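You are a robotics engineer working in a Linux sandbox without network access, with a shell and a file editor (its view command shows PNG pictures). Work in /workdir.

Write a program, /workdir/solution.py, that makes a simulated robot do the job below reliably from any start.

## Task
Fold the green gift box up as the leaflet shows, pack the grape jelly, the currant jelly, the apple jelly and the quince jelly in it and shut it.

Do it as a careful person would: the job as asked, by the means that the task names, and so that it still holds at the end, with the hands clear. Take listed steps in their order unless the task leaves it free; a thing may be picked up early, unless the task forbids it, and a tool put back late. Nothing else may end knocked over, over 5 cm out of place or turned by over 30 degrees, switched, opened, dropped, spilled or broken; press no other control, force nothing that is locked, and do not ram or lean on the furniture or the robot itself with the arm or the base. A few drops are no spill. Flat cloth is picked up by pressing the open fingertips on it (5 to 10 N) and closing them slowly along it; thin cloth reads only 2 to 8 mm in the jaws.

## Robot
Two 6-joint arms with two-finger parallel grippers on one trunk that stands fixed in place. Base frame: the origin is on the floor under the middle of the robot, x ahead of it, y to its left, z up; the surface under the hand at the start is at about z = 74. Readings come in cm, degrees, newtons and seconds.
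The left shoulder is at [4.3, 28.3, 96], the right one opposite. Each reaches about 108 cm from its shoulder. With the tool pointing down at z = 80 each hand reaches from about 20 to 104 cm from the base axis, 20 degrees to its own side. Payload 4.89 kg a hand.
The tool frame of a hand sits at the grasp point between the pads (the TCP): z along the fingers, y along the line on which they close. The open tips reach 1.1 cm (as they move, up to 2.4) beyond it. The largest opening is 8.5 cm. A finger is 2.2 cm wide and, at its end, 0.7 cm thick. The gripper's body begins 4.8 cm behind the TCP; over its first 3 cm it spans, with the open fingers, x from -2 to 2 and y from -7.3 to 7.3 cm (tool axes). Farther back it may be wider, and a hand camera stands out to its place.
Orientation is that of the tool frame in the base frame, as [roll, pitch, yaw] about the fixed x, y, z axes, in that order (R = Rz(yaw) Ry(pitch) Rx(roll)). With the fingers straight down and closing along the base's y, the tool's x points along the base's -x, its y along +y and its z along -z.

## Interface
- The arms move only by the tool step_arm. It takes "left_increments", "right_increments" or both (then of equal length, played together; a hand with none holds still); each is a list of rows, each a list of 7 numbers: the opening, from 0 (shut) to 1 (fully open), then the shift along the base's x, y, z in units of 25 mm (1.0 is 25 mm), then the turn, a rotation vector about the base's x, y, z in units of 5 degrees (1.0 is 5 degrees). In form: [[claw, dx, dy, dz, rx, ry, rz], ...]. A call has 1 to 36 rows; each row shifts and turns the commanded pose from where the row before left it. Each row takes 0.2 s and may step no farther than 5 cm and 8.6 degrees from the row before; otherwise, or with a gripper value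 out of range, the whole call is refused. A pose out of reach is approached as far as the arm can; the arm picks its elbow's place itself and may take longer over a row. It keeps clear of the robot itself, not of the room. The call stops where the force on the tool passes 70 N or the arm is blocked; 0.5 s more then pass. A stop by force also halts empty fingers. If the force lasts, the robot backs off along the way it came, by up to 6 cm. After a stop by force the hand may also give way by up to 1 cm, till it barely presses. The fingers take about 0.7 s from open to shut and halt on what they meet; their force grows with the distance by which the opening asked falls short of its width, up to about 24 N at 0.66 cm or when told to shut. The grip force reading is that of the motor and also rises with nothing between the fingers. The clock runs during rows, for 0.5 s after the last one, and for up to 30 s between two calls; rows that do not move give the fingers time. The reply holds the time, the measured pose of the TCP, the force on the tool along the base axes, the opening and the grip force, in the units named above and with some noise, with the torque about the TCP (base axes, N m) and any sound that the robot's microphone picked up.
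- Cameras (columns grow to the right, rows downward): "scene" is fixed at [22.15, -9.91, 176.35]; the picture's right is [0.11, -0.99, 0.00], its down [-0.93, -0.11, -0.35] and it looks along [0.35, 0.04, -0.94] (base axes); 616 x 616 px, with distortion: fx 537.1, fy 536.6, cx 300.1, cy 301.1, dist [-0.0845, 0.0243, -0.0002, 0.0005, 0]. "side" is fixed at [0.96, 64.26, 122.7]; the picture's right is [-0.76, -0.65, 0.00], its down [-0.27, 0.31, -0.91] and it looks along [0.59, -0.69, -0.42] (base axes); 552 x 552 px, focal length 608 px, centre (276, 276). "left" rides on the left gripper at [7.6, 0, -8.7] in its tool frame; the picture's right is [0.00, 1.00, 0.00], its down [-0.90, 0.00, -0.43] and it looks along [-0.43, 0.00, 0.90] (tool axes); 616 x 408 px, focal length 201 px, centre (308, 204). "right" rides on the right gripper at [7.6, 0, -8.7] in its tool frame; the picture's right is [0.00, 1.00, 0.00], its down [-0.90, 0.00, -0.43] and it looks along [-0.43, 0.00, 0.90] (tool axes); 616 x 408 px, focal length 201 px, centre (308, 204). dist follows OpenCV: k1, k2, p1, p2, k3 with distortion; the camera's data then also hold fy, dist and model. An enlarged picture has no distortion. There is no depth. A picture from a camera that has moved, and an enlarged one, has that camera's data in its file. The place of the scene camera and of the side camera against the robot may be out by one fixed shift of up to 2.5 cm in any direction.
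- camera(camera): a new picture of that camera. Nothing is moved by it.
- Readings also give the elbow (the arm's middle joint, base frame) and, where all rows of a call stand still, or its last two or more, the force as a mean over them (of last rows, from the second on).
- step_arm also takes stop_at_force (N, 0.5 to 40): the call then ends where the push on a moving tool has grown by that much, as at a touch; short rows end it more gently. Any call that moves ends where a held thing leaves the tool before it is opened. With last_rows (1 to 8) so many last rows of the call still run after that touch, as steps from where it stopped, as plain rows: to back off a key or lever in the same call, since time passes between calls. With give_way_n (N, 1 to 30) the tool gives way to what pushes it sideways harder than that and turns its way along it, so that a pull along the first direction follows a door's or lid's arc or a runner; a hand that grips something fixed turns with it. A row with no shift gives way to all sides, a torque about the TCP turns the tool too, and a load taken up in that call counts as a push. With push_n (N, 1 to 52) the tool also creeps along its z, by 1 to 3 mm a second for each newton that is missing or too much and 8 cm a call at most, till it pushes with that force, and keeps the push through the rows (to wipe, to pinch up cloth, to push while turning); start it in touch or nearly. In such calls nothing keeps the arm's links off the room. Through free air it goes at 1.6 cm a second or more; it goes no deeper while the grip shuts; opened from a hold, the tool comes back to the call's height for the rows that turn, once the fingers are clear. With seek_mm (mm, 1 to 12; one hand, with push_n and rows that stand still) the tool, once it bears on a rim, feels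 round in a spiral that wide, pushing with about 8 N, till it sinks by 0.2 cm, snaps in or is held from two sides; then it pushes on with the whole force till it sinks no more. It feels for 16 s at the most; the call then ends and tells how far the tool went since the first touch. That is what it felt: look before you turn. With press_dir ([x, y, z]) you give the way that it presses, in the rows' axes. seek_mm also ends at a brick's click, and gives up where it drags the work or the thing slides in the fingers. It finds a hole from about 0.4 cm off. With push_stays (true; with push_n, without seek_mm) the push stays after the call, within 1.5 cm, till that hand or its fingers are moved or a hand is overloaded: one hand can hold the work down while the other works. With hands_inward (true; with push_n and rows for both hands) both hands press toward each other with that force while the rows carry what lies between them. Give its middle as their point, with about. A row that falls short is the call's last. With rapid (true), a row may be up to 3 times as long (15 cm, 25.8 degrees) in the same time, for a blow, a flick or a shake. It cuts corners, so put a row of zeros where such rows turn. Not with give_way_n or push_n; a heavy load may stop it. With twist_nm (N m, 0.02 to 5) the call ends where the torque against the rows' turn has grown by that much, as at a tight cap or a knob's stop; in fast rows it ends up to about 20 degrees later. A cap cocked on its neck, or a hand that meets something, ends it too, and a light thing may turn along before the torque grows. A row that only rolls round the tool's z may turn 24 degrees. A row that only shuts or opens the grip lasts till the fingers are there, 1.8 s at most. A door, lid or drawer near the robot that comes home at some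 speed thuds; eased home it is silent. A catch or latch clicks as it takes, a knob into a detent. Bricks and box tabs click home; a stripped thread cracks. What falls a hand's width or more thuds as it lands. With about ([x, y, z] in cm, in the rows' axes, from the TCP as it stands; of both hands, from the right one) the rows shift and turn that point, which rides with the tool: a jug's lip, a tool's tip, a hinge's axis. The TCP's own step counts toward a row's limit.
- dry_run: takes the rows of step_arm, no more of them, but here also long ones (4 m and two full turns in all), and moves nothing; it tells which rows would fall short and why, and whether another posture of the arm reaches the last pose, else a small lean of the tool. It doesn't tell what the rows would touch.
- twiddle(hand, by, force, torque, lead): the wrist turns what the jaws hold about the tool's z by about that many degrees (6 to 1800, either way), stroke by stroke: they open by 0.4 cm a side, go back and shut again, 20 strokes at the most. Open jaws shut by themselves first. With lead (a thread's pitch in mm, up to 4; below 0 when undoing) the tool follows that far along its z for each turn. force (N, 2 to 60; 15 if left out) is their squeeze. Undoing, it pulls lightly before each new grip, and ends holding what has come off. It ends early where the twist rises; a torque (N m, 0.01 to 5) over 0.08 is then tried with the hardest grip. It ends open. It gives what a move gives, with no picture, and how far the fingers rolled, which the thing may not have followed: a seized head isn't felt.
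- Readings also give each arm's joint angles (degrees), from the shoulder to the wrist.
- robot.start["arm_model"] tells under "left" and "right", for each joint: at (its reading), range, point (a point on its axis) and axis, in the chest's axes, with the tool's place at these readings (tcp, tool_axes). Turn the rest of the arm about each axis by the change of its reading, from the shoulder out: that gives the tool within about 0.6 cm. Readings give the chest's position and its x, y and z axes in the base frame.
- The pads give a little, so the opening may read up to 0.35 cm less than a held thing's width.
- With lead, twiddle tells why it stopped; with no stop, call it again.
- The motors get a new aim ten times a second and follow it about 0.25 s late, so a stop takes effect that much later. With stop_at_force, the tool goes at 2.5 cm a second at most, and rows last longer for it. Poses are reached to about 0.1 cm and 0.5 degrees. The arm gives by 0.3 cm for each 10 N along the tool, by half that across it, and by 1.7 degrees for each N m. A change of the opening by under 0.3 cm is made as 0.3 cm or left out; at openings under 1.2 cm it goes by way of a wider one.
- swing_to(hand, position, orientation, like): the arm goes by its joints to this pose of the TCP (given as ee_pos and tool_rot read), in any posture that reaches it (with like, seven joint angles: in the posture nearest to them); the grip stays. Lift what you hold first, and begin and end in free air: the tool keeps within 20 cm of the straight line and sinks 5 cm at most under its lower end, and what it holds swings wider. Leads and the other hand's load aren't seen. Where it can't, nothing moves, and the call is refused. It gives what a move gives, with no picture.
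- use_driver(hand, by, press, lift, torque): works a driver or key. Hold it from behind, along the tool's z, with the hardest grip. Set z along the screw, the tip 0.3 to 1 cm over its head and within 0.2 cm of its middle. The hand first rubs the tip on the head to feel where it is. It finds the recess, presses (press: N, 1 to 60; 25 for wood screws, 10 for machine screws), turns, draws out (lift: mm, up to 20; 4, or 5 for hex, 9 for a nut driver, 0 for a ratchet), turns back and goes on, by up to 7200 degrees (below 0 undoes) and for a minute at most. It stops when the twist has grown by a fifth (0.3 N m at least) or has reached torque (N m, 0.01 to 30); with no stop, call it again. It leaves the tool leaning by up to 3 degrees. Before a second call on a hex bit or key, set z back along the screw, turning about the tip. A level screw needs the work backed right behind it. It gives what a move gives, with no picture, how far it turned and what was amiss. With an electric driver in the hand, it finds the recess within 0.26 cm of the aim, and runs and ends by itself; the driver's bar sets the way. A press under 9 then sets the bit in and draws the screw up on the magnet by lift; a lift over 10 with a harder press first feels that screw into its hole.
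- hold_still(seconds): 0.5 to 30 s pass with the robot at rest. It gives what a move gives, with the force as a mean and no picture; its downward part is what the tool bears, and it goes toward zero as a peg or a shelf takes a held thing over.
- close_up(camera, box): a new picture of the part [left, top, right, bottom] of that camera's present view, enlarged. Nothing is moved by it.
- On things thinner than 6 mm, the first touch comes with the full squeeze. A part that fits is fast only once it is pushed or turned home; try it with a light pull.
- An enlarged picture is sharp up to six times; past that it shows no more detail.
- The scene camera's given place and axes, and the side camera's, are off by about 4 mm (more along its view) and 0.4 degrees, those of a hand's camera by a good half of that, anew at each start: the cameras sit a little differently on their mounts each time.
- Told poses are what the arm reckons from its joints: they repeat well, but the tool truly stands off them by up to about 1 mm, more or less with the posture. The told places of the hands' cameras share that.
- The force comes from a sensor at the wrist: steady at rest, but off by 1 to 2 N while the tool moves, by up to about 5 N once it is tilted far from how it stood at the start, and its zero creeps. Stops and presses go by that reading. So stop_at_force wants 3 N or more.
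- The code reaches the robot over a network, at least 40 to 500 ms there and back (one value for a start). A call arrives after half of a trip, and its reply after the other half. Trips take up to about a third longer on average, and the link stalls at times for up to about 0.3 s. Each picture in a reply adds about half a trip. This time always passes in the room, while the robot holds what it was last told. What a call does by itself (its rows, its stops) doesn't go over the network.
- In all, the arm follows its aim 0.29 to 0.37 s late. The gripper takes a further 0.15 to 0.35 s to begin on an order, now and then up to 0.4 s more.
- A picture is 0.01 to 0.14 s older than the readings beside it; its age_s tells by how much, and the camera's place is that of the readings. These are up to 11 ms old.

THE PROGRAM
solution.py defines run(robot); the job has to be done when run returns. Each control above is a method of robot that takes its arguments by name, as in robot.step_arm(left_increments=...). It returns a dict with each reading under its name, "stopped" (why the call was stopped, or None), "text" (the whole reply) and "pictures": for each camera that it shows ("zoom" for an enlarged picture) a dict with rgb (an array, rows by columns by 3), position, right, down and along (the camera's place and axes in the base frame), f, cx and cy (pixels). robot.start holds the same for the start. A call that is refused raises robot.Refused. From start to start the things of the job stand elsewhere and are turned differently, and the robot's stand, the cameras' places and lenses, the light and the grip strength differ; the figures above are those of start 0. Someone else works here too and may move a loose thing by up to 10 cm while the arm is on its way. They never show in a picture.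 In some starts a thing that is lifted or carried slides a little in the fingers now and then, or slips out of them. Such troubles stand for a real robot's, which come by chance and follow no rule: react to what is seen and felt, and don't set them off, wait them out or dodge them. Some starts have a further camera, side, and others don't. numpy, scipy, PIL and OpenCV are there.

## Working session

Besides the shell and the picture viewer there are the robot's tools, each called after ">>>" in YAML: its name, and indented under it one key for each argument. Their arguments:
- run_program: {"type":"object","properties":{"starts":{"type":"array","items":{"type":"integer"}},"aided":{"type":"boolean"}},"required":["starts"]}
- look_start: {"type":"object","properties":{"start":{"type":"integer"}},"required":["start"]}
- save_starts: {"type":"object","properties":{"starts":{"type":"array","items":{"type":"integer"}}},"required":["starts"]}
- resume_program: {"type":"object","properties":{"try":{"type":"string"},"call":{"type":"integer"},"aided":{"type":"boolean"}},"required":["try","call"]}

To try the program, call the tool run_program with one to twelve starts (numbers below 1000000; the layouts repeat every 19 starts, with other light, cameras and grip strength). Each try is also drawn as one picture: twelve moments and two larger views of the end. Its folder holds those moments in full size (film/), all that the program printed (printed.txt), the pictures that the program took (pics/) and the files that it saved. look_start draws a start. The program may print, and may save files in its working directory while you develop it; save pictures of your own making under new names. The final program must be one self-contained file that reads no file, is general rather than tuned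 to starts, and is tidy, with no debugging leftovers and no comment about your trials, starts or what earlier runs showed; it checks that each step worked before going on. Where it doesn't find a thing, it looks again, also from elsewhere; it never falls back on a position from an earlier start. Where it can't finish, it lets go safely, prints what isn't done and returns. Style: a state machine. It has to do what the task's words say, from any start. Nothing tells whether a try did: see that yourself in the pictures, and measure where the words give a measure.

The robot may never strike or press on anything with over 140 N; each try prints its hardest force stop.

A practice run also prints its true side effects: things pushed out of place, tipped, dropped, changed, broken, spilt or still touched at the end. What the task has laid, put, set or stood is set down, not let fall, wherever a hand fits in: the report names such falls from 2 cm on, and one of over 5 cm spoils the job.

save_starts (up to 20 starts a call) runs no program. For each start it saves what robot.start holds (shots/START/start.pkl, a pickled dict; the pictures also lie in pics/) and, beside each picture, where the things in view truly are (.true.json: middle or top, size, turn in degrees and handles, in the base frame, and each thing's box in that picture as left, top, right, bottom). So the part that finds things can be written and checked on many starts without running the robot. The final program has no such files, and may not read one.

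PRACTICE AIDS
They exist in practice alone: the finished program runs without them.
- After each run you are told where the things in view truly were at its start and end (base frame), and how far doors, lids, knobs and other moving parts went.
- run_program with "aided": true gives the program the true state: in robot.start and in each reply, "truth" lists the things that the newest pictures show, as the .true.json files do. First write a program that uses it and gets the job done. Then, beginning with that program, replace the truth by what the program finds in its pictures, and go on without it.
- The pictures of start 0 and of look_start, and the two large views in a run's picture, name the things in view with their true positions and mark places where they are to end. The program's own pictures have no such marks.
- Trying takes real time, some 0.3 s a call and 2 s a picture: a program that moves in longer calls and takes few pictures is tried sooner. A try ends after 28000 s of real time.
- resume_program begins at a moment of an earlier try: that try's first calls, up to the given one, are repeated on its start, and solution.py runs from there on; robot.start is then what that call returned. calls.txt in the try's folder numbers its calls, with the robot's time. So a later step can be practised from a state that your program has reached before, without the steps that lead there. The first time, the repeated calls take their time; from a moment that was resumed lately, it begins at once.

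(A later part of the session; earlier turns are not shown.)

```bash
cd /workdir && ls dev runs && cat dev/lib.py
```

```text
dev:
e1.py
e10.py
e11.py
e12.py
e13.py
e2.py
e3.py
e4.py
e5.py
e6.py
e7.py
e8.py
e9.py
kin.py
last.sh
lib.py
mock.py
mosaic.py
o.png
sheet.py
tab.py
util.py

runs:
002_start0
003_start9
004_start9
005_start9
006_start9
007_start9
008_start9
009_start9
010_start9
011_start9
012_start9
013_start9
014_start9
015_start9
016_start9
017_start9
018_start9
019_start9
020_start9
021_start9
import numpy as np, cv2, time
from scipy.spatial.transform import Rotation as Rot, Slerp
np.set_printoptions(precision=2, suppress=True, linewidth=200)
HANDS=('left','right')
DOWN=np.array([[-1.,0,0],[0,1,0],[0,0,-1]])
def rot(axis,deg): 
    a=np.array(axis,float); return Rot.from_rotvec(a/np.linalg.norm(a)*np.radians(deg)).as_matrix()
def rz(d): return rot([0,0,1],d)
SHORT={'right side':'Rs','left side':'Ls','right front ear':'Rfe','left front ear':'Lfe','right back ear':'Rbe','left back ear':'Lbe','front wall':'fw','wall top':'wt','inner wall':'iw','back wall':'bw','lid':'lid','right lid wing':'Rw','left lid wing':'Lw','lid flap':'flap'}
class Rig:
    quiet=()
    def __init__(s,robot):
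        s.robot=robot; s.r=robot.start; s.cmd={}; s.grip={}; s.T={}; s.n=0; s.holding=set(); s.mock=type(robot).__name__=='Mock'
        for h in HANDS: s.sync(h); s.grip[h]=float(np.clip(s.r[h+'_width']/8.5,0,1))
        s.note(s.r)
    def note(s,r):
        s.r={**{k:v for k,v in s.r.items() if 'mean' not in k},'stopped':None,'pictures':{},**r}
        t=r.get('truth')
        if t:
            s.seen=[x['name'] for x in t]
            for x in t: s.T[x['name']]=x
    def pose(s,h): return np.array(s.r[h+'_ee_pos'],float), Rot.from_euler('xyz',s.r[h+'_tool_rot'],degrees=True).as_matrix()
    def sync(s,h): s.cmd[h]=s.pose(h)
    def force(s,h): return np.array(s.r[h+'_ft_force'],float)
    def angles(s):
        b=s.T['green gift box']
        return ' '.join(f"{v}{'' if 'green gift box '+k in s.seen else '?'}={s.T['green gift box '+k]['now']:.0f}" for k,v in SHORT.items() if v not in s.quiet and 'green gift box '+k in s.T and abs(s.T['green gift box '+k]['now'])>0.4)+f" | {b['centre']} {b['yaw']} t{b.get('tilt')}"
    def step(s,**kw):
        t=time.time(); s.note(s.robot.step_arm(**kw)); s.n+=1; s.dt=time.time()-t
        return s.r
    def go(s,step=3.,turn=7.,**kw):
        paths={h:kw.pop(h) for h in HANDS if h in kw}
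        n=len(next(iter(paths.values())))
        still=[h for h in s.holding if h not in paths]
        for h in still: paths[h]=[s.cmd[h]]*n
        way=[]; cur={h:(s.cmd[h][0],s.cmd[h][1],s.grip[h]) for h in paths}
        for i in range(n):
            k=1; d={}
            for h in paths:
                w=paths[h][i]; p,R=np.array(w[0],float),w[1]; g=w[2] if len(w)>2 and w[2] is not None else cur[h][2]
                dp=p-cur[h][0]; dr=Rot.from_matrix(R@cur[h][1].T).as_rotvec(degrees=True)
                k=max(k,int(np.ceil(np.linalg.norm(dp)/step-1e-6)),int(np.ceil(np.linalg.norm(dr)/turn-1e-6))); d[h]=(cur[h],dp,dr,g); cur[h]=(p,R,g)
            for j in range(1,k+1): way.append({h:(c[0]+dp*j/k,Rot.from_rotvec(dr*j/k,degrees=True).as_matrix()@c[1],g) for h,(c,dp,dr,g) in d.items()})
        while way:
            rows={h:[] for h in paths}; m=0
            for w in way[:36]:
                d={h:(w[h][0]-s.cmd[h][0],Rot.from_matrix(w[h][1]@s.cmd[h][1].T).as_rotvec(degrees=True)) for h in paths}
                k=max(max(1,int(np.ceil(np.linalg.norm(a)/4.9)),int(np.ceil(np.linalg.norm(b)/8.55))) for a,b in d.values())
                if len(rows[h])+k>36: break
                for h in paths:
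                    rows[h]+=[[float(w[h][2]),*map(float,d[h][0]/k/2.5),*map(float,d[h][1]/k/5)]]*k; s.cmd[h]=w[h][:2]; s.grip[h]=w[h][2]
                m+=1
            s.step(**{h+'_increments':rows[h] for h in rows},**kw)
            for h in HANDS:
                if h not in paths: s.sync(h)
            if 'out of reach' in s.r['text'] and not s.r['stopped']: s.r['stopped']='out of reach'
            if s.r['stopped'] or 'push_n' in kw:
                for h in paths:
                    if h not in still: s.sync(h)
            if s.r['stopped'] and 'left the tool' in s.r['stopped']:
                print('(left the tool)'); m=max(0,int(s.r['stopped'].split()[3])-1); s.r['stopped']=None
            elif s.r['stopped']: break
            way=way[m:]
        return s.r

def ext(g): return 1.1+np.sqrt(5.715**2-(3.76-4.25*(1-g))**2)-4.30-0.09*(1-g)

def cs(d): return np.cos(np.radians(d)),np.sin(np.radians(d))
class Job(Rig):
    def __init__(s,robot):
        super().__init__(robot); s.frame()
        s.F,s.L=('left','right') if s.B[1,1]<0 else ('right','left')
    def frame(s):
        b=s.T['green gift box']; s.C=np.array([*b['centre'][:2],74.]); s.B=rz(b['yaw'])
        if s.B[0,0]>0: s.B[:,0]*=-1
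    def W(s,p): return s.C+s.B@np.array(p,float)
    def ori(s,cam=0,lean=(0,0)):
        R=rz(cam+180)@DOWN; a=np.hypot(*lean)
        if a>0: R=rot([-lean[1],lean[0],0],a)@R
        return s.lift(R)
    def lift(s,R):
        x,z=s.B@R[:,0],s.B@R[:,2]; return np.stack([x,np.cross(z,x),z],1)
    def at(s,p,R,g=0,off=(0,0)):
        return (s.W(p)-R@np.array([off[0],off[1],ext(g)]),R,g)
    def tip(s,h):
        p,R=s.pose(h); return s.B.T@(p+R[:,2]*ext(s.r[h+'_width']/8.53)-s.C)
    def f(s,h): return s.B.T@s.force(h)
    def show(s,tag,h):
        o='left' if h=='right' else 'right'; st=s.r['stopped'] or ''
        print(tag,'STOP' if 'as was asked' in st else st[:150],'e',s.tip(h),'F',s.f(h).round(1),'Fo',s.f(o).round(1),s.angles(),f"t={s.r['time']}",{k:v for k,v in s.r.items() if 'sound' in k or 'short' in k or 'heard' in k} or '')
    def mv(s,h,*w,**kw):
        s.go(**{h:list(w)},**kw)
        if s.r['stopped'] and 'as was asked' not in s.r['stopped']: raise RuntimeError(s.r['stopped'])
        extra=[l for l in s.r['text'].split('\n') if not l.startswith(('time','left_','right_','chest','stopped in','stops so far','left joints','right joints'))]
        if extra: print('>>',extra)
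    def rel(s,h,d,**kw): return s.mv(h,(s.cmd[h][0]+s.B@np.array(d,float),s.cmd[h][1]),**kw)
    def pic(s,c): s.note(s.robot.camera(camera=c))
    def wait(s,t): s.note(s.robot.hold_still(seconds=t))
    def zoom(s,c,p,size):
        cam=s.cams[c]; d=s.W(p)-cam['position']; z=d@cam['along']
        u=cam['f']*(d@cam['right'])/z+cam['cx']; v=cam['f']*(d@cam['down'])/z+cam['cy']; r=cam['f']*size/z/2
        n=cam['rgb'].shape[0]
        s.note(s.robot.close_up(camera=c,box=[int(max(u-r,0)),int(max(v-r,0)),int(min(u+r,n)),int(min(v+r,n))]))
    def view(s,p=(0,0,3),size=34,c='side'):
        if not hasattr(s,'cams'): s.cams=dict(s.robot.start.get('pictures') or {})
        if c not in s.cams: s.pic(c); s.cams[c]=s.r['pictures'][c]
        s.zoom(c,p,size)
    def up(s,h,z=8):
        p,R=s.pose(h); dz=max(0,z-s.tip(h)[2]); return (p+[0,0,dz],R)
    def other(s,h): return 'left' if h=='right' else 'right'
    def dwell(s,h,t): s.mv(h,*[s.cmd[h]]*int(t/.2))
    def land(s,h,p,R,g=0,z=8,top=.27):
        s.holding.discard(h)
        s.mv(h,s.up(h,z),s.at((*p,z),R,g),s.at((*p,top+1.6),R,g),step=4.5,turn=8.5); s.sync(h)
        s.mv(h,s.at((*p,top+.7),R,g),s.at((*p,top-.8),R,g),stop_at_force=4,step=.4)
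    def press(s,h,N):
        for i in range(0 if s.mock else 3):
            d=N-s.f(h)[2]
            if abs(d)<.12*N+1: break
            s.rel(h,(d*.0065,0,-d/34),step=.5)
        s.holding.add(h); s.show('press',h)
    def drag(s,h,centre,yaw):
        R=s.ori(0); s.land(h,(0,0),R,.9); s.press(h,20)
        p,R=s.cmd[h]; dy=(yaw-s.T['green gift box']['yaw']+90)%180-90
        s.mv(h,(np.array([*centre,p[2]]),rz(dy)@R),step=1.5,turn=4)
        s.holding.discard(h); s.mv(h,s.up(h,8)); s.view(); s.frame(); s.show('dragged',h)
    def lift_edge(s,h,edge,push,hinge,axis,angles,R,N=22,lead=1.1,holdN=50,aim=None):
        """edge: point on the card's edge; push: unit direction into the card; hinge, axis: the crease"""
        edge=np.array([*edge,0.]); push=np.array([*push,0.]); hinge=np.array([*hinge,.135]); axis=np.array([*axis,0.])
        o=s.other(h)
        s.land(h,(edge-push*(lead+.7))[:2],R,0,top=0); s.show('table',h)
        s.press(o,holdN)
        s.rel(h,push*1.1+[0,0,-.08],step=.3); s.show('in',h)
        if aim is not None: push=np.array([*aim,0.])-edge; push/=np.linalg.norm(push)
        for i in range(0 if s.mock else 3):
            f=-s.f(h)@push
            if f>N-3: break
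            s.rel(h,(push+[0,0,-.4*max(0,push[0])])*(N-f)/30,step=.2); s.show('in',h)
        p0=s.cmd[h][0]+[0,0,s.f(h)[2]/30]; c=edge+push*(-s.f(h)@push)/30
        for part in angles:
            s.mv(h,*[(p0+s.B@(hinge+rot(axis,a)@(c-hinge)-c),R) for a in part]); s.show('arc',h)
    def fold_over(s,h,hinge,out,length,top,R,r=3.8,dwell=7,z=8,lead=1.1):
        hinge=np.array([*hinge,0.]); o=np.array([*out,0.]); Z=np.array([0,0,1.])
        P=lambda d,z:s.at(hinge+o*(d+lead)+Z*z,R)
        Q=lambda a:P(r*cs(a)[0]+.14*cs(a)[1],.14+r*cs(a)[1]-.14*cs(a)[0])
        s.mv(h,P(0,length+1.2),P(length+.5,length+1.2),P(length+.5,length*.4),P(length*.7,length*.4),*[Q(a) for a in np.linspace(65,top,9)],step=2); s.show('over',h)
        s.dwell(h,dwell)
        s.mv(h,Q(top-15),Q(top-30),P(0,length+1),P(0,z),step=2); s.show('done',h); s.frame()
    def ear(s,h,sx,sy,top=142,dwell=7):
        R=s.ori(0)
        def P(a,z=1.4,r=4.0):
            c,n=cs(a); d=np.array([-sx*n,sy*c]); m=np.array([sx*c,sy*n])
            k=.14+1.1*abs(m[0])+1.25*abs(m[1])
            return s.at((*(np.array([sx*8.65,sy*7.06])+r*d+k*m),z),R)
        s.mv(h,s.up(h),P(-32,8),P(-32),*[P(a) for a in np.linspace(-20,top,14)],step=4,turn=8.5); s.show('ear',h)
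        s.dwell(h,dwell)
        s.mv(h,P(top-12),P(top-25,3),P(top-35,6.5),P(top-35,8)); s.show('done',h); s.frame()
    def goto(s,h,p,R=None,g=0,z=8):
        s.holding.discard(h); s.mv(h,s.up(h,z),s.at(p,s.ori() if R is None else R,g),step=4.5,turn=8.5); s.sync(h)
    def sides(s):
        for sx in (1,-1):
            if sx<0: s.goto(s.L,(3,12,8),s.ori(0,(0,30))); s.goto(s.F,(-13,-4,8))
            s.land(s.L,(-2*sx,1.5),s.ori(0,(0,30)))
            R=s.ori(0)
            s.lift_edge(s.F,(13.78*sx,-1.5),(-sx,0),(8.65*sx,0),(0,-sx),[(3,6,10,14,19,25),(32,40,48,57,66,75,85,95)],R,N=26)
            s.frame()
            s.fold_over(s.F,(8.65*sx,-3.5),(sx,0),5.13,135,R)
    def ears(s):
        s.goto(s.F,(-11,-12,8))
        s.land(s.L,(0,3),s.ori(0,(0,30))); s.press(s.L,20)
        for sx in (-1,1): s.ear(s.F,sx,-1)
        s.goto(s.L,(0,12,8),s.ori(0,(0,30))); s.goto(s.L,(-11,12,8))
        s.land(s.F,(0,-2),s.ori(0,(0,-30))); s.press(s.F,20)
        for sx in (-1,1): s.ear(s.L,sx,1)
    def pinch_side(s,h,y,cam):
        R=s.ori(cam,(0,15)); s.holding.discard(h)
        s.mv(h,s.up(h,8),s.at((9.3,y,8),R,.55),step=4.5,turn=8.5); s.sync(h)
        s.mv(h,s.at((9.3,y,1.9),R,.55),step=1.5)
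        s.mv(h,s.at((8.65,y,1.9),R,0),step=.2); s.dwell(h,.8); s.show('pinch',h); print(s.r[h+'_width'])
    def front_up(s):
        F,L=s.F,s.L
        def P(th,d=1.5,x=4.7):
            ph=np.clip(85-th,8,35); c,n=cs(th); E=np.array([-7.41-11*c-.135*n,.135+11*n-.135*c]); c,n=cs(ph)
            return s.at((x,*(E+d*np.array([n,-c])-1.1*np.array([c,n]))),s.ori(90,(0,-ph)))
        s.goto(F,(4.7,-21,8),s.ori(90,(0,-35)))
        s.pinch_side(L,3.5,90)
        s.rel(L,(0,0,4.5),step=1); s.holding.add(L); s.view(); s.show('lifted',L)
        p,R,_=P(13.5)
        s.mv(F,(p+s.B@[0,-2.5,3],R),(p+s.B@[0,-2.5,0.3],R),(p,R),step=1.5); s.show('under',F)
        s.rel(L,(0,0,-4.5),step=.7); s.show('down',L); s.press(L,15); s.view()
        for part in ((16,20,24,28,32),(37,42,47,52,57),(62,67,72,76,80,84)):
            s.mv(F,*[P(a) for a in part]); s.show('up',F)
        s.view(); s.dwell(F,4)
        s.mv(F,*[P(a) for a in (75,65,55,45,38)]); s.show('back',F)
        s.holding.discard(L); s.mv(L,(*s.pose(L),.45),(*s.pose(L),.45),(*s.pose(L),.45)); s.mv(L,s.up(L,8)); s.view(); s.frame(); s.show('rest',F)
    def roll(s):
        F,L=s.F,s.L; R=s.ori(0); w0=4.5
        def G(yI,z,w): return s.at((0,yI-w/2,z),R,w/8.5)
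        def P(th): c,n=cs(th); return G(-7.41-10.75*c-.135*n-1.3,.135+10.75*n-.135*c-1.8,w0)
        def Q(g,r=3.5):
            c,n=cs(min(g,90)); B=np.array([-7.41+.69*n,5.22+.69*c]); c,n=cs(g); N=np.array([-c,n]); C=B+r*np.array([n,c])+.135*N
            K=np.array([(0,0),(.65,0),(1.3,.6)]); y,z=C-K[np.argmin(K@N)]
            return G(y,z,w0 if g<=90 else min(w0,y+7.6))
        s.mv(F,s.up(F,9),P(35),step=4); s.sync(F)
        s.land(L,(0,5),s.ori(0,(0,33))); s.press(L,30)
        s.mv(F,*[P(a) for a in range(40,91,5)]); s.show('wall',F); s.view((0,-6,4),22)
        for part in (range(5,46,5),range(50,91,5),range(94,111,4),range(114,131,4),range(134,151,4),range(154,171,4)):
            s.mv(F,*[Q(a) for a in part]); s.view((0,-6,4),22); s.show(f'roll{part[-1]}',F)
        s.mv(F,*[G(-7.06,1.7,0)]*5); s.view((0,-6,4),22); s.show('pinch',F); print(s.r[F+'_width'])
        s.mv(F,*[G(-7.06+1.5,1.7,3)]*5); s.view((0,-6,4),22); s.show('open',F)
```

```bash
cd /workdir && cat dev/e10.py && echo ------- && cat dev/e13.py && echo ---- && cat dev/mock.py && cat dev/last.sh dev/sheet.py dev/util.py
```

```text
def run(robot):
    g=Job(robot)
    if not g.mock: g.drag(g.F,(68,-3),180)
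    g.goto(g.F,(13,-4,8))
    g.sides(); g.view(); g.show('sides',g.F)
    g.ears(); g.view(); g.show('ears',g.F)
-------
def run(robot):
    g=Job(robot); F,L=g.F,g.L; g.quiet=('Rbe','Lbe')
    g.goto(L,(0,12,8),g.ori(0,(0,30)))
    if not g.mock:
        g.rel(F,(0,0,-.0)); g.press(F,20); g.rel(F,(0,6,0),step=1.5)
    g.goto(F,(0,-12,8),g.ori(0,(0,-30))); g.view(); g.frame()
    g.front_up(); g.roll()
----
"""kinematic dry run of solution.py: reach and arm-arm clearance.  usage: mock.py start [x y yaw]"""
import sys,pickle,io,contextlib; sys.path.insert(0,'/workdir/dev'); sys.path.insert(0,'/workdir')
from kin import *; from util import truth
import traceback
class Mock:
    mock=True
    class Refused(Exception): pass
    def __init__(s,n,pose=None):
        s.start,T=truth(n); s.T=T
        if pose: T['green gift box']['centre'][:2]=pose[:2]; T['green gift box']['yaw']=pose[2]
        s.start['truth']=list(T.values()); s.arm={h:Arm(s.start,h) for h in('left','right')}
        s.p={h:np.array(s.start[h+'_ee_pos']) for h in s.arm}; s.R={h:Rot.from_euler('xyz',s.start[h+'_tool_rot'],degrees=True).as_matrix() for h in s.arm}; s.g={h:1. for h in s.arm}; s.n=0; s.t=0
    def reply(s,stop=None):
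        r={'stopped':stop,'text':'','time':round(s.t,1),'pictures':{}}
        for h in s.arm: r.update({h+'_ee_pos':s.p[h].tolist(),h+'_tool_rot':Rot.from_matrix(s.R[h]).as_euler('xyz',degrees=True).tolist(),h+'_ft_force':[0,0,0],h+'_wrist_torque':[0,0,0],h+'_width':s.g[h]*8.53,h+'_gripper_force':0})
        return r
    def step_arm(s,**kw):
        s.n+=1; rows={h:kw[h+'_increments'] for h in s.arm if h+'_increments' in kw}; N=len(next(iter(rows.values()))); worst=(99,); bad=0; stop=None
        for i in range(N):
            moved=False
            for h in rows:
                r=np.array(rows[h][i]); assert np.linalg.norm(r[1:4])*2.5<=5 and np.linalg.norm(r[4:])*5<=8.6,'row too long'
                if np.abs(r[1:]).max()<1e-9 and r[0]==s.g[h]: continue
                moved=True; s.g[h]=r[0]; s.p[h]=s.p[h]+r[1:4]*2.5; s.R[h]=Rot.from_rotvec(r[4:]*5,degrees=True).as_matrix()@s.R[h]
                s.arm[h].q,e=s.arm[h].ik(s.p[h],s.R[h]); bad=max(bad,e,(6-s.arm[h].q[2])/10)
                if 'stop_at_force' in kw and r[3]<0 and (s.p[h]+s.R[h][:,2]*(2.4-1.3*s.g[h]))[2]<74.3: stop='as was asked'
            s.t+=.2
            if moved: worst=min(worst,(*clearance(*[s.arm[h].caps(s.arm[h].q,s.g[h]) for h in s.arm]),i,N))
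            if stop: break
        s.t+=.9
        if worst[0]<1.5 or bad>.2:
            where=' < '.join(f'{f.name}:{f.lineno}' for f in traceback.extract_stack()[::-1] if 'solution' in f.filename and f.name not in('step','go','mv','rel'))
            print(f'call {s.n}: clear {worst[0]:.1f} {worst[1:]} reach err {bad:.1f}',where,file=sys.stderr)
        return s.reply(stop)
    def hold_still(s,**kw): return s.reply()
    def camera(s,camera): return {'pictures':{camera:s.start['pictures'][camera]}}
    def close_up(s,**kw): return {}
if __name__=='__main__':
    import solution
    m=Mock(int(sys.argv[1]),[float(x) for x in sys.argv[2:5]] or None)
    with contextlib.redirect_stdout(io.StringIO()): solution.run(m)
    print('calls',m.n,'time',round(m.t))
#!/bin/bash
# print the newest run's output
d=$(ls -d /workdir/runs/* | tail -1); echo $d; cat $d/printed.txt | cut -c1-${1:-230}
import sys,glob,cv2,numpy as np
d=sorted(glob.glob('/workdir/runs/*'))[-1] if len(sys.argv)<2 or sys.argv[1]=='-' else glob.glob(f'/workdir/runs/{sys.argv[1]}*')[0]
fs=sorted(glob.glob(d+'/pics/'+(sys.argv[2] if len(sys.argv)>2 else '*zoom')+'.png'))
if len(sys.argv)>3: fs=eval('fs['+sys.argv[3]+']')
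n=int(sys.argv[4]) if len(sys.argv)>4 else 4; w=1400//n; ims=[]
for f in fs:
    im=cv2.imread(f); im=cv2.resize(im,(w,int(w*im.shape[0]/im.shape[1])),interpolation=cv2.INTER_AREA); cv2.putText(im,f.split('/')[-1][:-4],(3,14),0,.5,(0,255,255),1); ims.append(im)
H=max(i.shape[0] for i in ims); ims=[np.pad(i,((0,H-i.shape[0]),(0,0),(0,0))) for i in ims]
while len(ims)%n: ims.append(ims[0]*0)
cv2.imwrite('/workdir/dev/o.png',np.vstack([np.hstack(ims[i:i+n]) for i in range(0,len(ims),n)]))
import json,pickle,numpy as np,cv2
def loadpic(p):
    c=json.load(open(p+'.json')); c={k:(np.array(v) if isinstance(v,list) else v) for k,v in c.items()}
    c['rgb']=cv2.imread(p+'.png')[:,:,::-1].copy(); return c
def project(c,P):
    d=np.asarray(P,float)-c['position']
    z=d@c['along']; x=d@c['right']/z; y=d@c['down']/z
    if c.get('dist') is not None:
        k1,k2,p1,p2,k3=c['dist']; r2=x*x+y*y; g=1+k1*r2+k2*r2*r2+k3*r2**3
        x,y=x*g+2*p1*x*y+p2*(r2+2*x*x), y*g+p1*(r2+2*y*y)+2*p2*x*y
    return np.stack([c['f']*x+c['cx'],c.get('fy',c['f'])*y+c['cy']],-1)
def truth(s):
    st=pickle.load(open(f'/workdir/shots/{s}/start.pkl','rb')); T={}
    for c in st['pictures']:
        for t in json.load(open(f'/workdir/shots/{s}/pics/000_{c}.true.json'))['things']: T[t['name']]=t
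    return st,T
def ortho(c,ctr,yaw,z,xr,yr,ppc):
    xs=np.arange(xr[0],xr[1],1/ppc); ys=np.arange(yr[1],yr[0],-1/ppc)
    X,Y=np.meshgrid(xs,ys); a=np.radians(yaw)
    P=np.stack([ctr[0]+X*np.cos(a)-Y*np.sin(a),ctr[1]+X*np.sin(a)+Y*np.cos(a),X*0+z],-1)
    uv=project(c,P).astype(np.float32)
    return cv2.remap(c['rgb'],uv[...,0]-.5,uv[...,1]-.5,cv2.INTER_CUBIC)
```

```bash
cd /workdir && ls runs/021_start9 runs/021_start9/pics && cat runs/021_start9/printed.txt | cut -c1-250 && tail -30 runs/021_start9/calls.txt | cut -c1-200
```

```text
runs/021_start9:
calls.txt
film
film.png
pics
printed.txt
solution.py

runs/021_start9/pics:
095_zoom.json
095_zoom.png
100_side.json
100_side.png
101_zoom.json
101_zoom.png
110_zoom.json
110_zoom.png
115_zoom.json
115_zoom.png
120_zoom.json
120_zoom.png
126_zoom.json
126_zoom.png
135_zoom.json
135_zoom.png
137_zoom.json
137_zoom.png
140_zoom.json
140_zoom.png
142_zoom.json
142_zoom.png
144_zoom.json
144_zoom.png
146_zoom.json
146_zoom.png
148_zoom.json
148_zoom.png
150_zoom.json
150_zoom.png
153_zoom.json
153_zoom.png
press  e [-0.04 -1.95  0.35] F [ 2.3 -1.4 18.4] Fo [2.3 0.  0.1] Rs=73 Ls=74 Rfe=79 Lfe=79 | [69.1, -3.2, 74.1] -178.0 t0 t=180.7 
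pinch  e [8.74 3.54 1.93] F [ 1.5 -0.1 -0.1] Fo [ 0.5 -1.1 -0.4] Rs=89 Ls?=74 Rfe=79 Lfe?=79 | [69.3, -8.9, 74.2] -177.0 t0 t=198.9 
0.28
lifted  e [8.72 3.57 6.46] F [ 0.9  0.1 -0.9] Fo [ 0.5 -1.  -0.5] Rs=77 Ls?=74 Rfe=79 Lfe?=79 | [69.1, -8.9, 76.9] -177.0 t13 t=200.8 
under  e [  4.7  -18.11   0.7 ] F [ 1.2 -1.3 -0.5] Fo [ 1.4 -0.4 -0.8] Rs=77 Ls?=74 Rfe=79 Lfe=79 | [69.1, -8.9, 76.9] -177.0 t13 t=203.4 
down  e [8.71 3.48 1.98] F [ 1.4  1.3 -0.2] Fo [ 1.1 -2.9 -0.6] Rs=89 Ls?=74 Rfe=79 Lfe=79 fw=8 wt=4 iw=4 | [69.4, -8.9, 74.3] -177.0 t1 t=205.7 
press  e [8.73 3.47 1.82] F [ 1.5  0.2 13.5] Fo [ 1.2 -2.  -0.6] Rs=89 Ls?=74 Rfe=79 Lfe=79 fw=9 wt=5 iw=4 | [69.3, -8.8, 74.2] -177.0 t0 t=207.9 
up  e [  4.71 -16.86   3.99] F [ 0.5 -2.2 -2.1] Fo [ 3.3  0.6 13.3] Rs=89 Ls?=74 Rfe=80 Lfe=79 fw=21 wt=11 iw=9 | [69.4, -8.9, 74.2] -177.0 t0 t=210.1 
up  e [  4.74 -13.82   7.52] F [ 0.3 -1.7 -1.2] Fo [ 2.3  1.  14.1] Rs=89 Ls?=74 Rfe=86 Lfe=79 fw=49 wt=9 iw=8 | [69.4, -8.9, 74.2] -177.0 t0 t=212.0 
up  e [ 4.74 -9.58  9.47] F [-0.1 -2.3  0.4] Fo [ 1.3  0.7 12.5] Rs=89 Ls?=74 Rfe=89 Lfe=85 fw=78 wt=8 iw=7 | [69.4, -8.9, 74.2] -177.0 t0 t=214.1 
back  e [  4.71 -16.23   4.98] F [ 0.2 -0.6  0.5] Fo [ 2.3  1.3 12.6] Rs=89 Ls?=74 Rfe=86 Lfe=79 fw=42 wt=1 iw=1 | [69.4, -8.9, 74.1] -177.0 t0 t=221.6 
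rest  e [  4.7  -16.32   4.96] F [ 0.3 -0.5  0.4] Fo [ 1.2 -0.2 -0.2] Rs=78 Ls?=74 Rfe=79 Lfe=79 fw=42 wt=1 iw=1 | [69.4, -8.9, 74.2] -177.0 t0 t=224.6 
press  e [0.   5.04 0.34] F [ 1.8  0.  29.1] Fo [ 0.3 -0.   1.3] Rs=78 Ls=73 Rfe=79 Lfe?=79 fw=42 wt=1 iw=1 | [69.4, -8.8, 74.1] -177.0 t0 t=238.2 
wall  e [ -0.11 -11.1    9.11] F [ 0.8 -1.5 -0.4] Fo [ 1.5  0.3 29.1] Rs=76 Ls=73 Rfe=88 Lfe=88 fw=86 wt=5 iw=4 | [69.4, -8.9, 74.1] -177.0 t0 t=242.3 
roll45  e [-0.06 -8.02  7.81] F [-0.5 -3.1  4.7] Fo [ 1.5  0.4 29.1] Rs=74 Ls=73 Rfe=112 Lfe=108 fw=95 wt=18 iw=13 | [69.4, -8.9, 74.1] -177.0 t0 t=245.3 
roll90  e [-0.13 -5.98  5.65] F [-0.9 -0.2  6.1] Fo [ 1.5  0.3 29. ] Rs=73 Ls=73 Rfe=112 Lfe=112 fw=96 wt=43 iw=11 | [69.4, -8.9, 74.1] -177.0 t0 t=248.8 
roll110  e [-0.1  -5.44  4.52] F [ 2.1 -4.3  7.4] Fo [ 1.7  0.5 28.8] Rs=73 Ls=73 Rfe=117 Lfe=116 fw=96 wt=47 iw=10 | [69.4, -8.9, 74.1] -177.0 t0 t=251.7 
roll130  e [-0.16 -5.6   4.21] F [ 3.  -1.1 20.3] Fo [ 1.1  0.1 27.7] Rs=73 Ls=72 Rfe=117 Lfe=118 fw=96 wt=48 iw=12 | [69.4, -8.9, 74.1] -177.0 t0 t=253.9 
roll150  e [-0.17 -6.02  3.67] F [ 3.4 -0.7 23.8] Fo [ 0.9  0.3 28. ] Rs=75 Ls=74 Rfe=112 Lfe=113 fw=89 wt=58 iw=15 | [69.4, -8.9, 74.1] -177.0 t0 t=256.1 
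roll170  e [-0.18 -6.48  3.18] F [ 3.1  2.5 22.1] Fo [ 1.   0.6 28.2] Rs=77 Ls=76 Rfe=108 Lfe=109 fw=83 wt=64 iw=20 | [69.4, -8.9, 74.1] -177.0 t0 t=258.4 
pinch  e [-0.18 -6.74  3.07] F [ 3.3  1.1 22.6] Fo [ 0.5  0.7 27.8] Rs=78 Ls=77 Rfe=105 Lfe=106 fw=80 wt=64 iw=24 | [69.4, -8.9, 74.1] -177.0 t0 t=260.6 
4.76
open  e [-0.19 -6.97  2.95] F [ 4.3 -1.5 20.7] Fo [ 0.7  0.4 28.1] Rs=78 Ls=78 Rfe=102 Lfe=104 fw=78 wt=62 iw=30 | [69.4, -8.9, 74.1] -177.0 t0 t=268.4 
92 214.3 s close_up
93 219.3 s step_arm
94 221.6 s step_arm
95 223.1 s step_arm
96 224.6 s step_arm
97 224.8 s close_up
98 229.1 s step_arm
99 232.8 s step_arm
100 234.8 s step_arm
101 236.1 s step_arm
102 237.2 s step_arm
103 238.2 s step_arm
104 242.3 s step_arm
105 242.5 s close_up
106 245.3 s step_arm
107 245.7 s close_up
108 248.8 s step_arm
109 249.0 s close_up
110 251.7 s step_arm
111 251.9 s close_up
112 253.9 s step_arm
113 254.1 s close_up
114 256.1 s step_arm
115 256.4 s close_up
116 258.4 s step_arm
117 258.6 s close_up
118 260.6 s step_arm
119 260.8 s close_up
120 268.4 s step_arm
121 268.7 s close_up
```

View /workdir/start0/pics/000_scene.png

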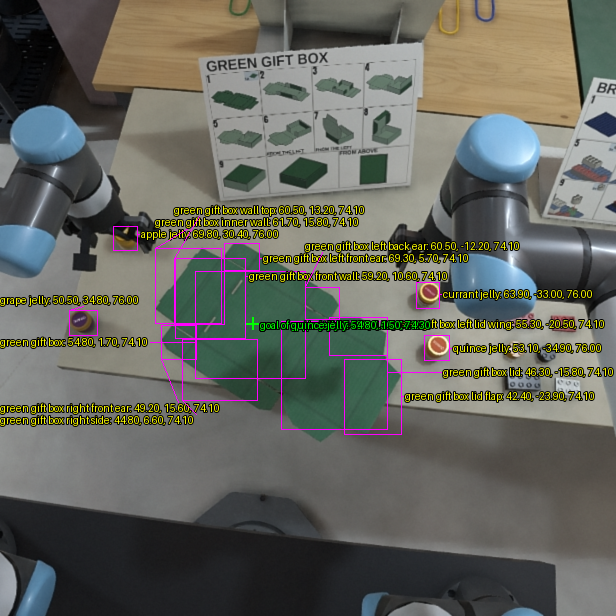

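```bash
cd /workdir && python3 dev/sheet.py 021 '*zoom' '5:' 3
```

```text
(no output)
```

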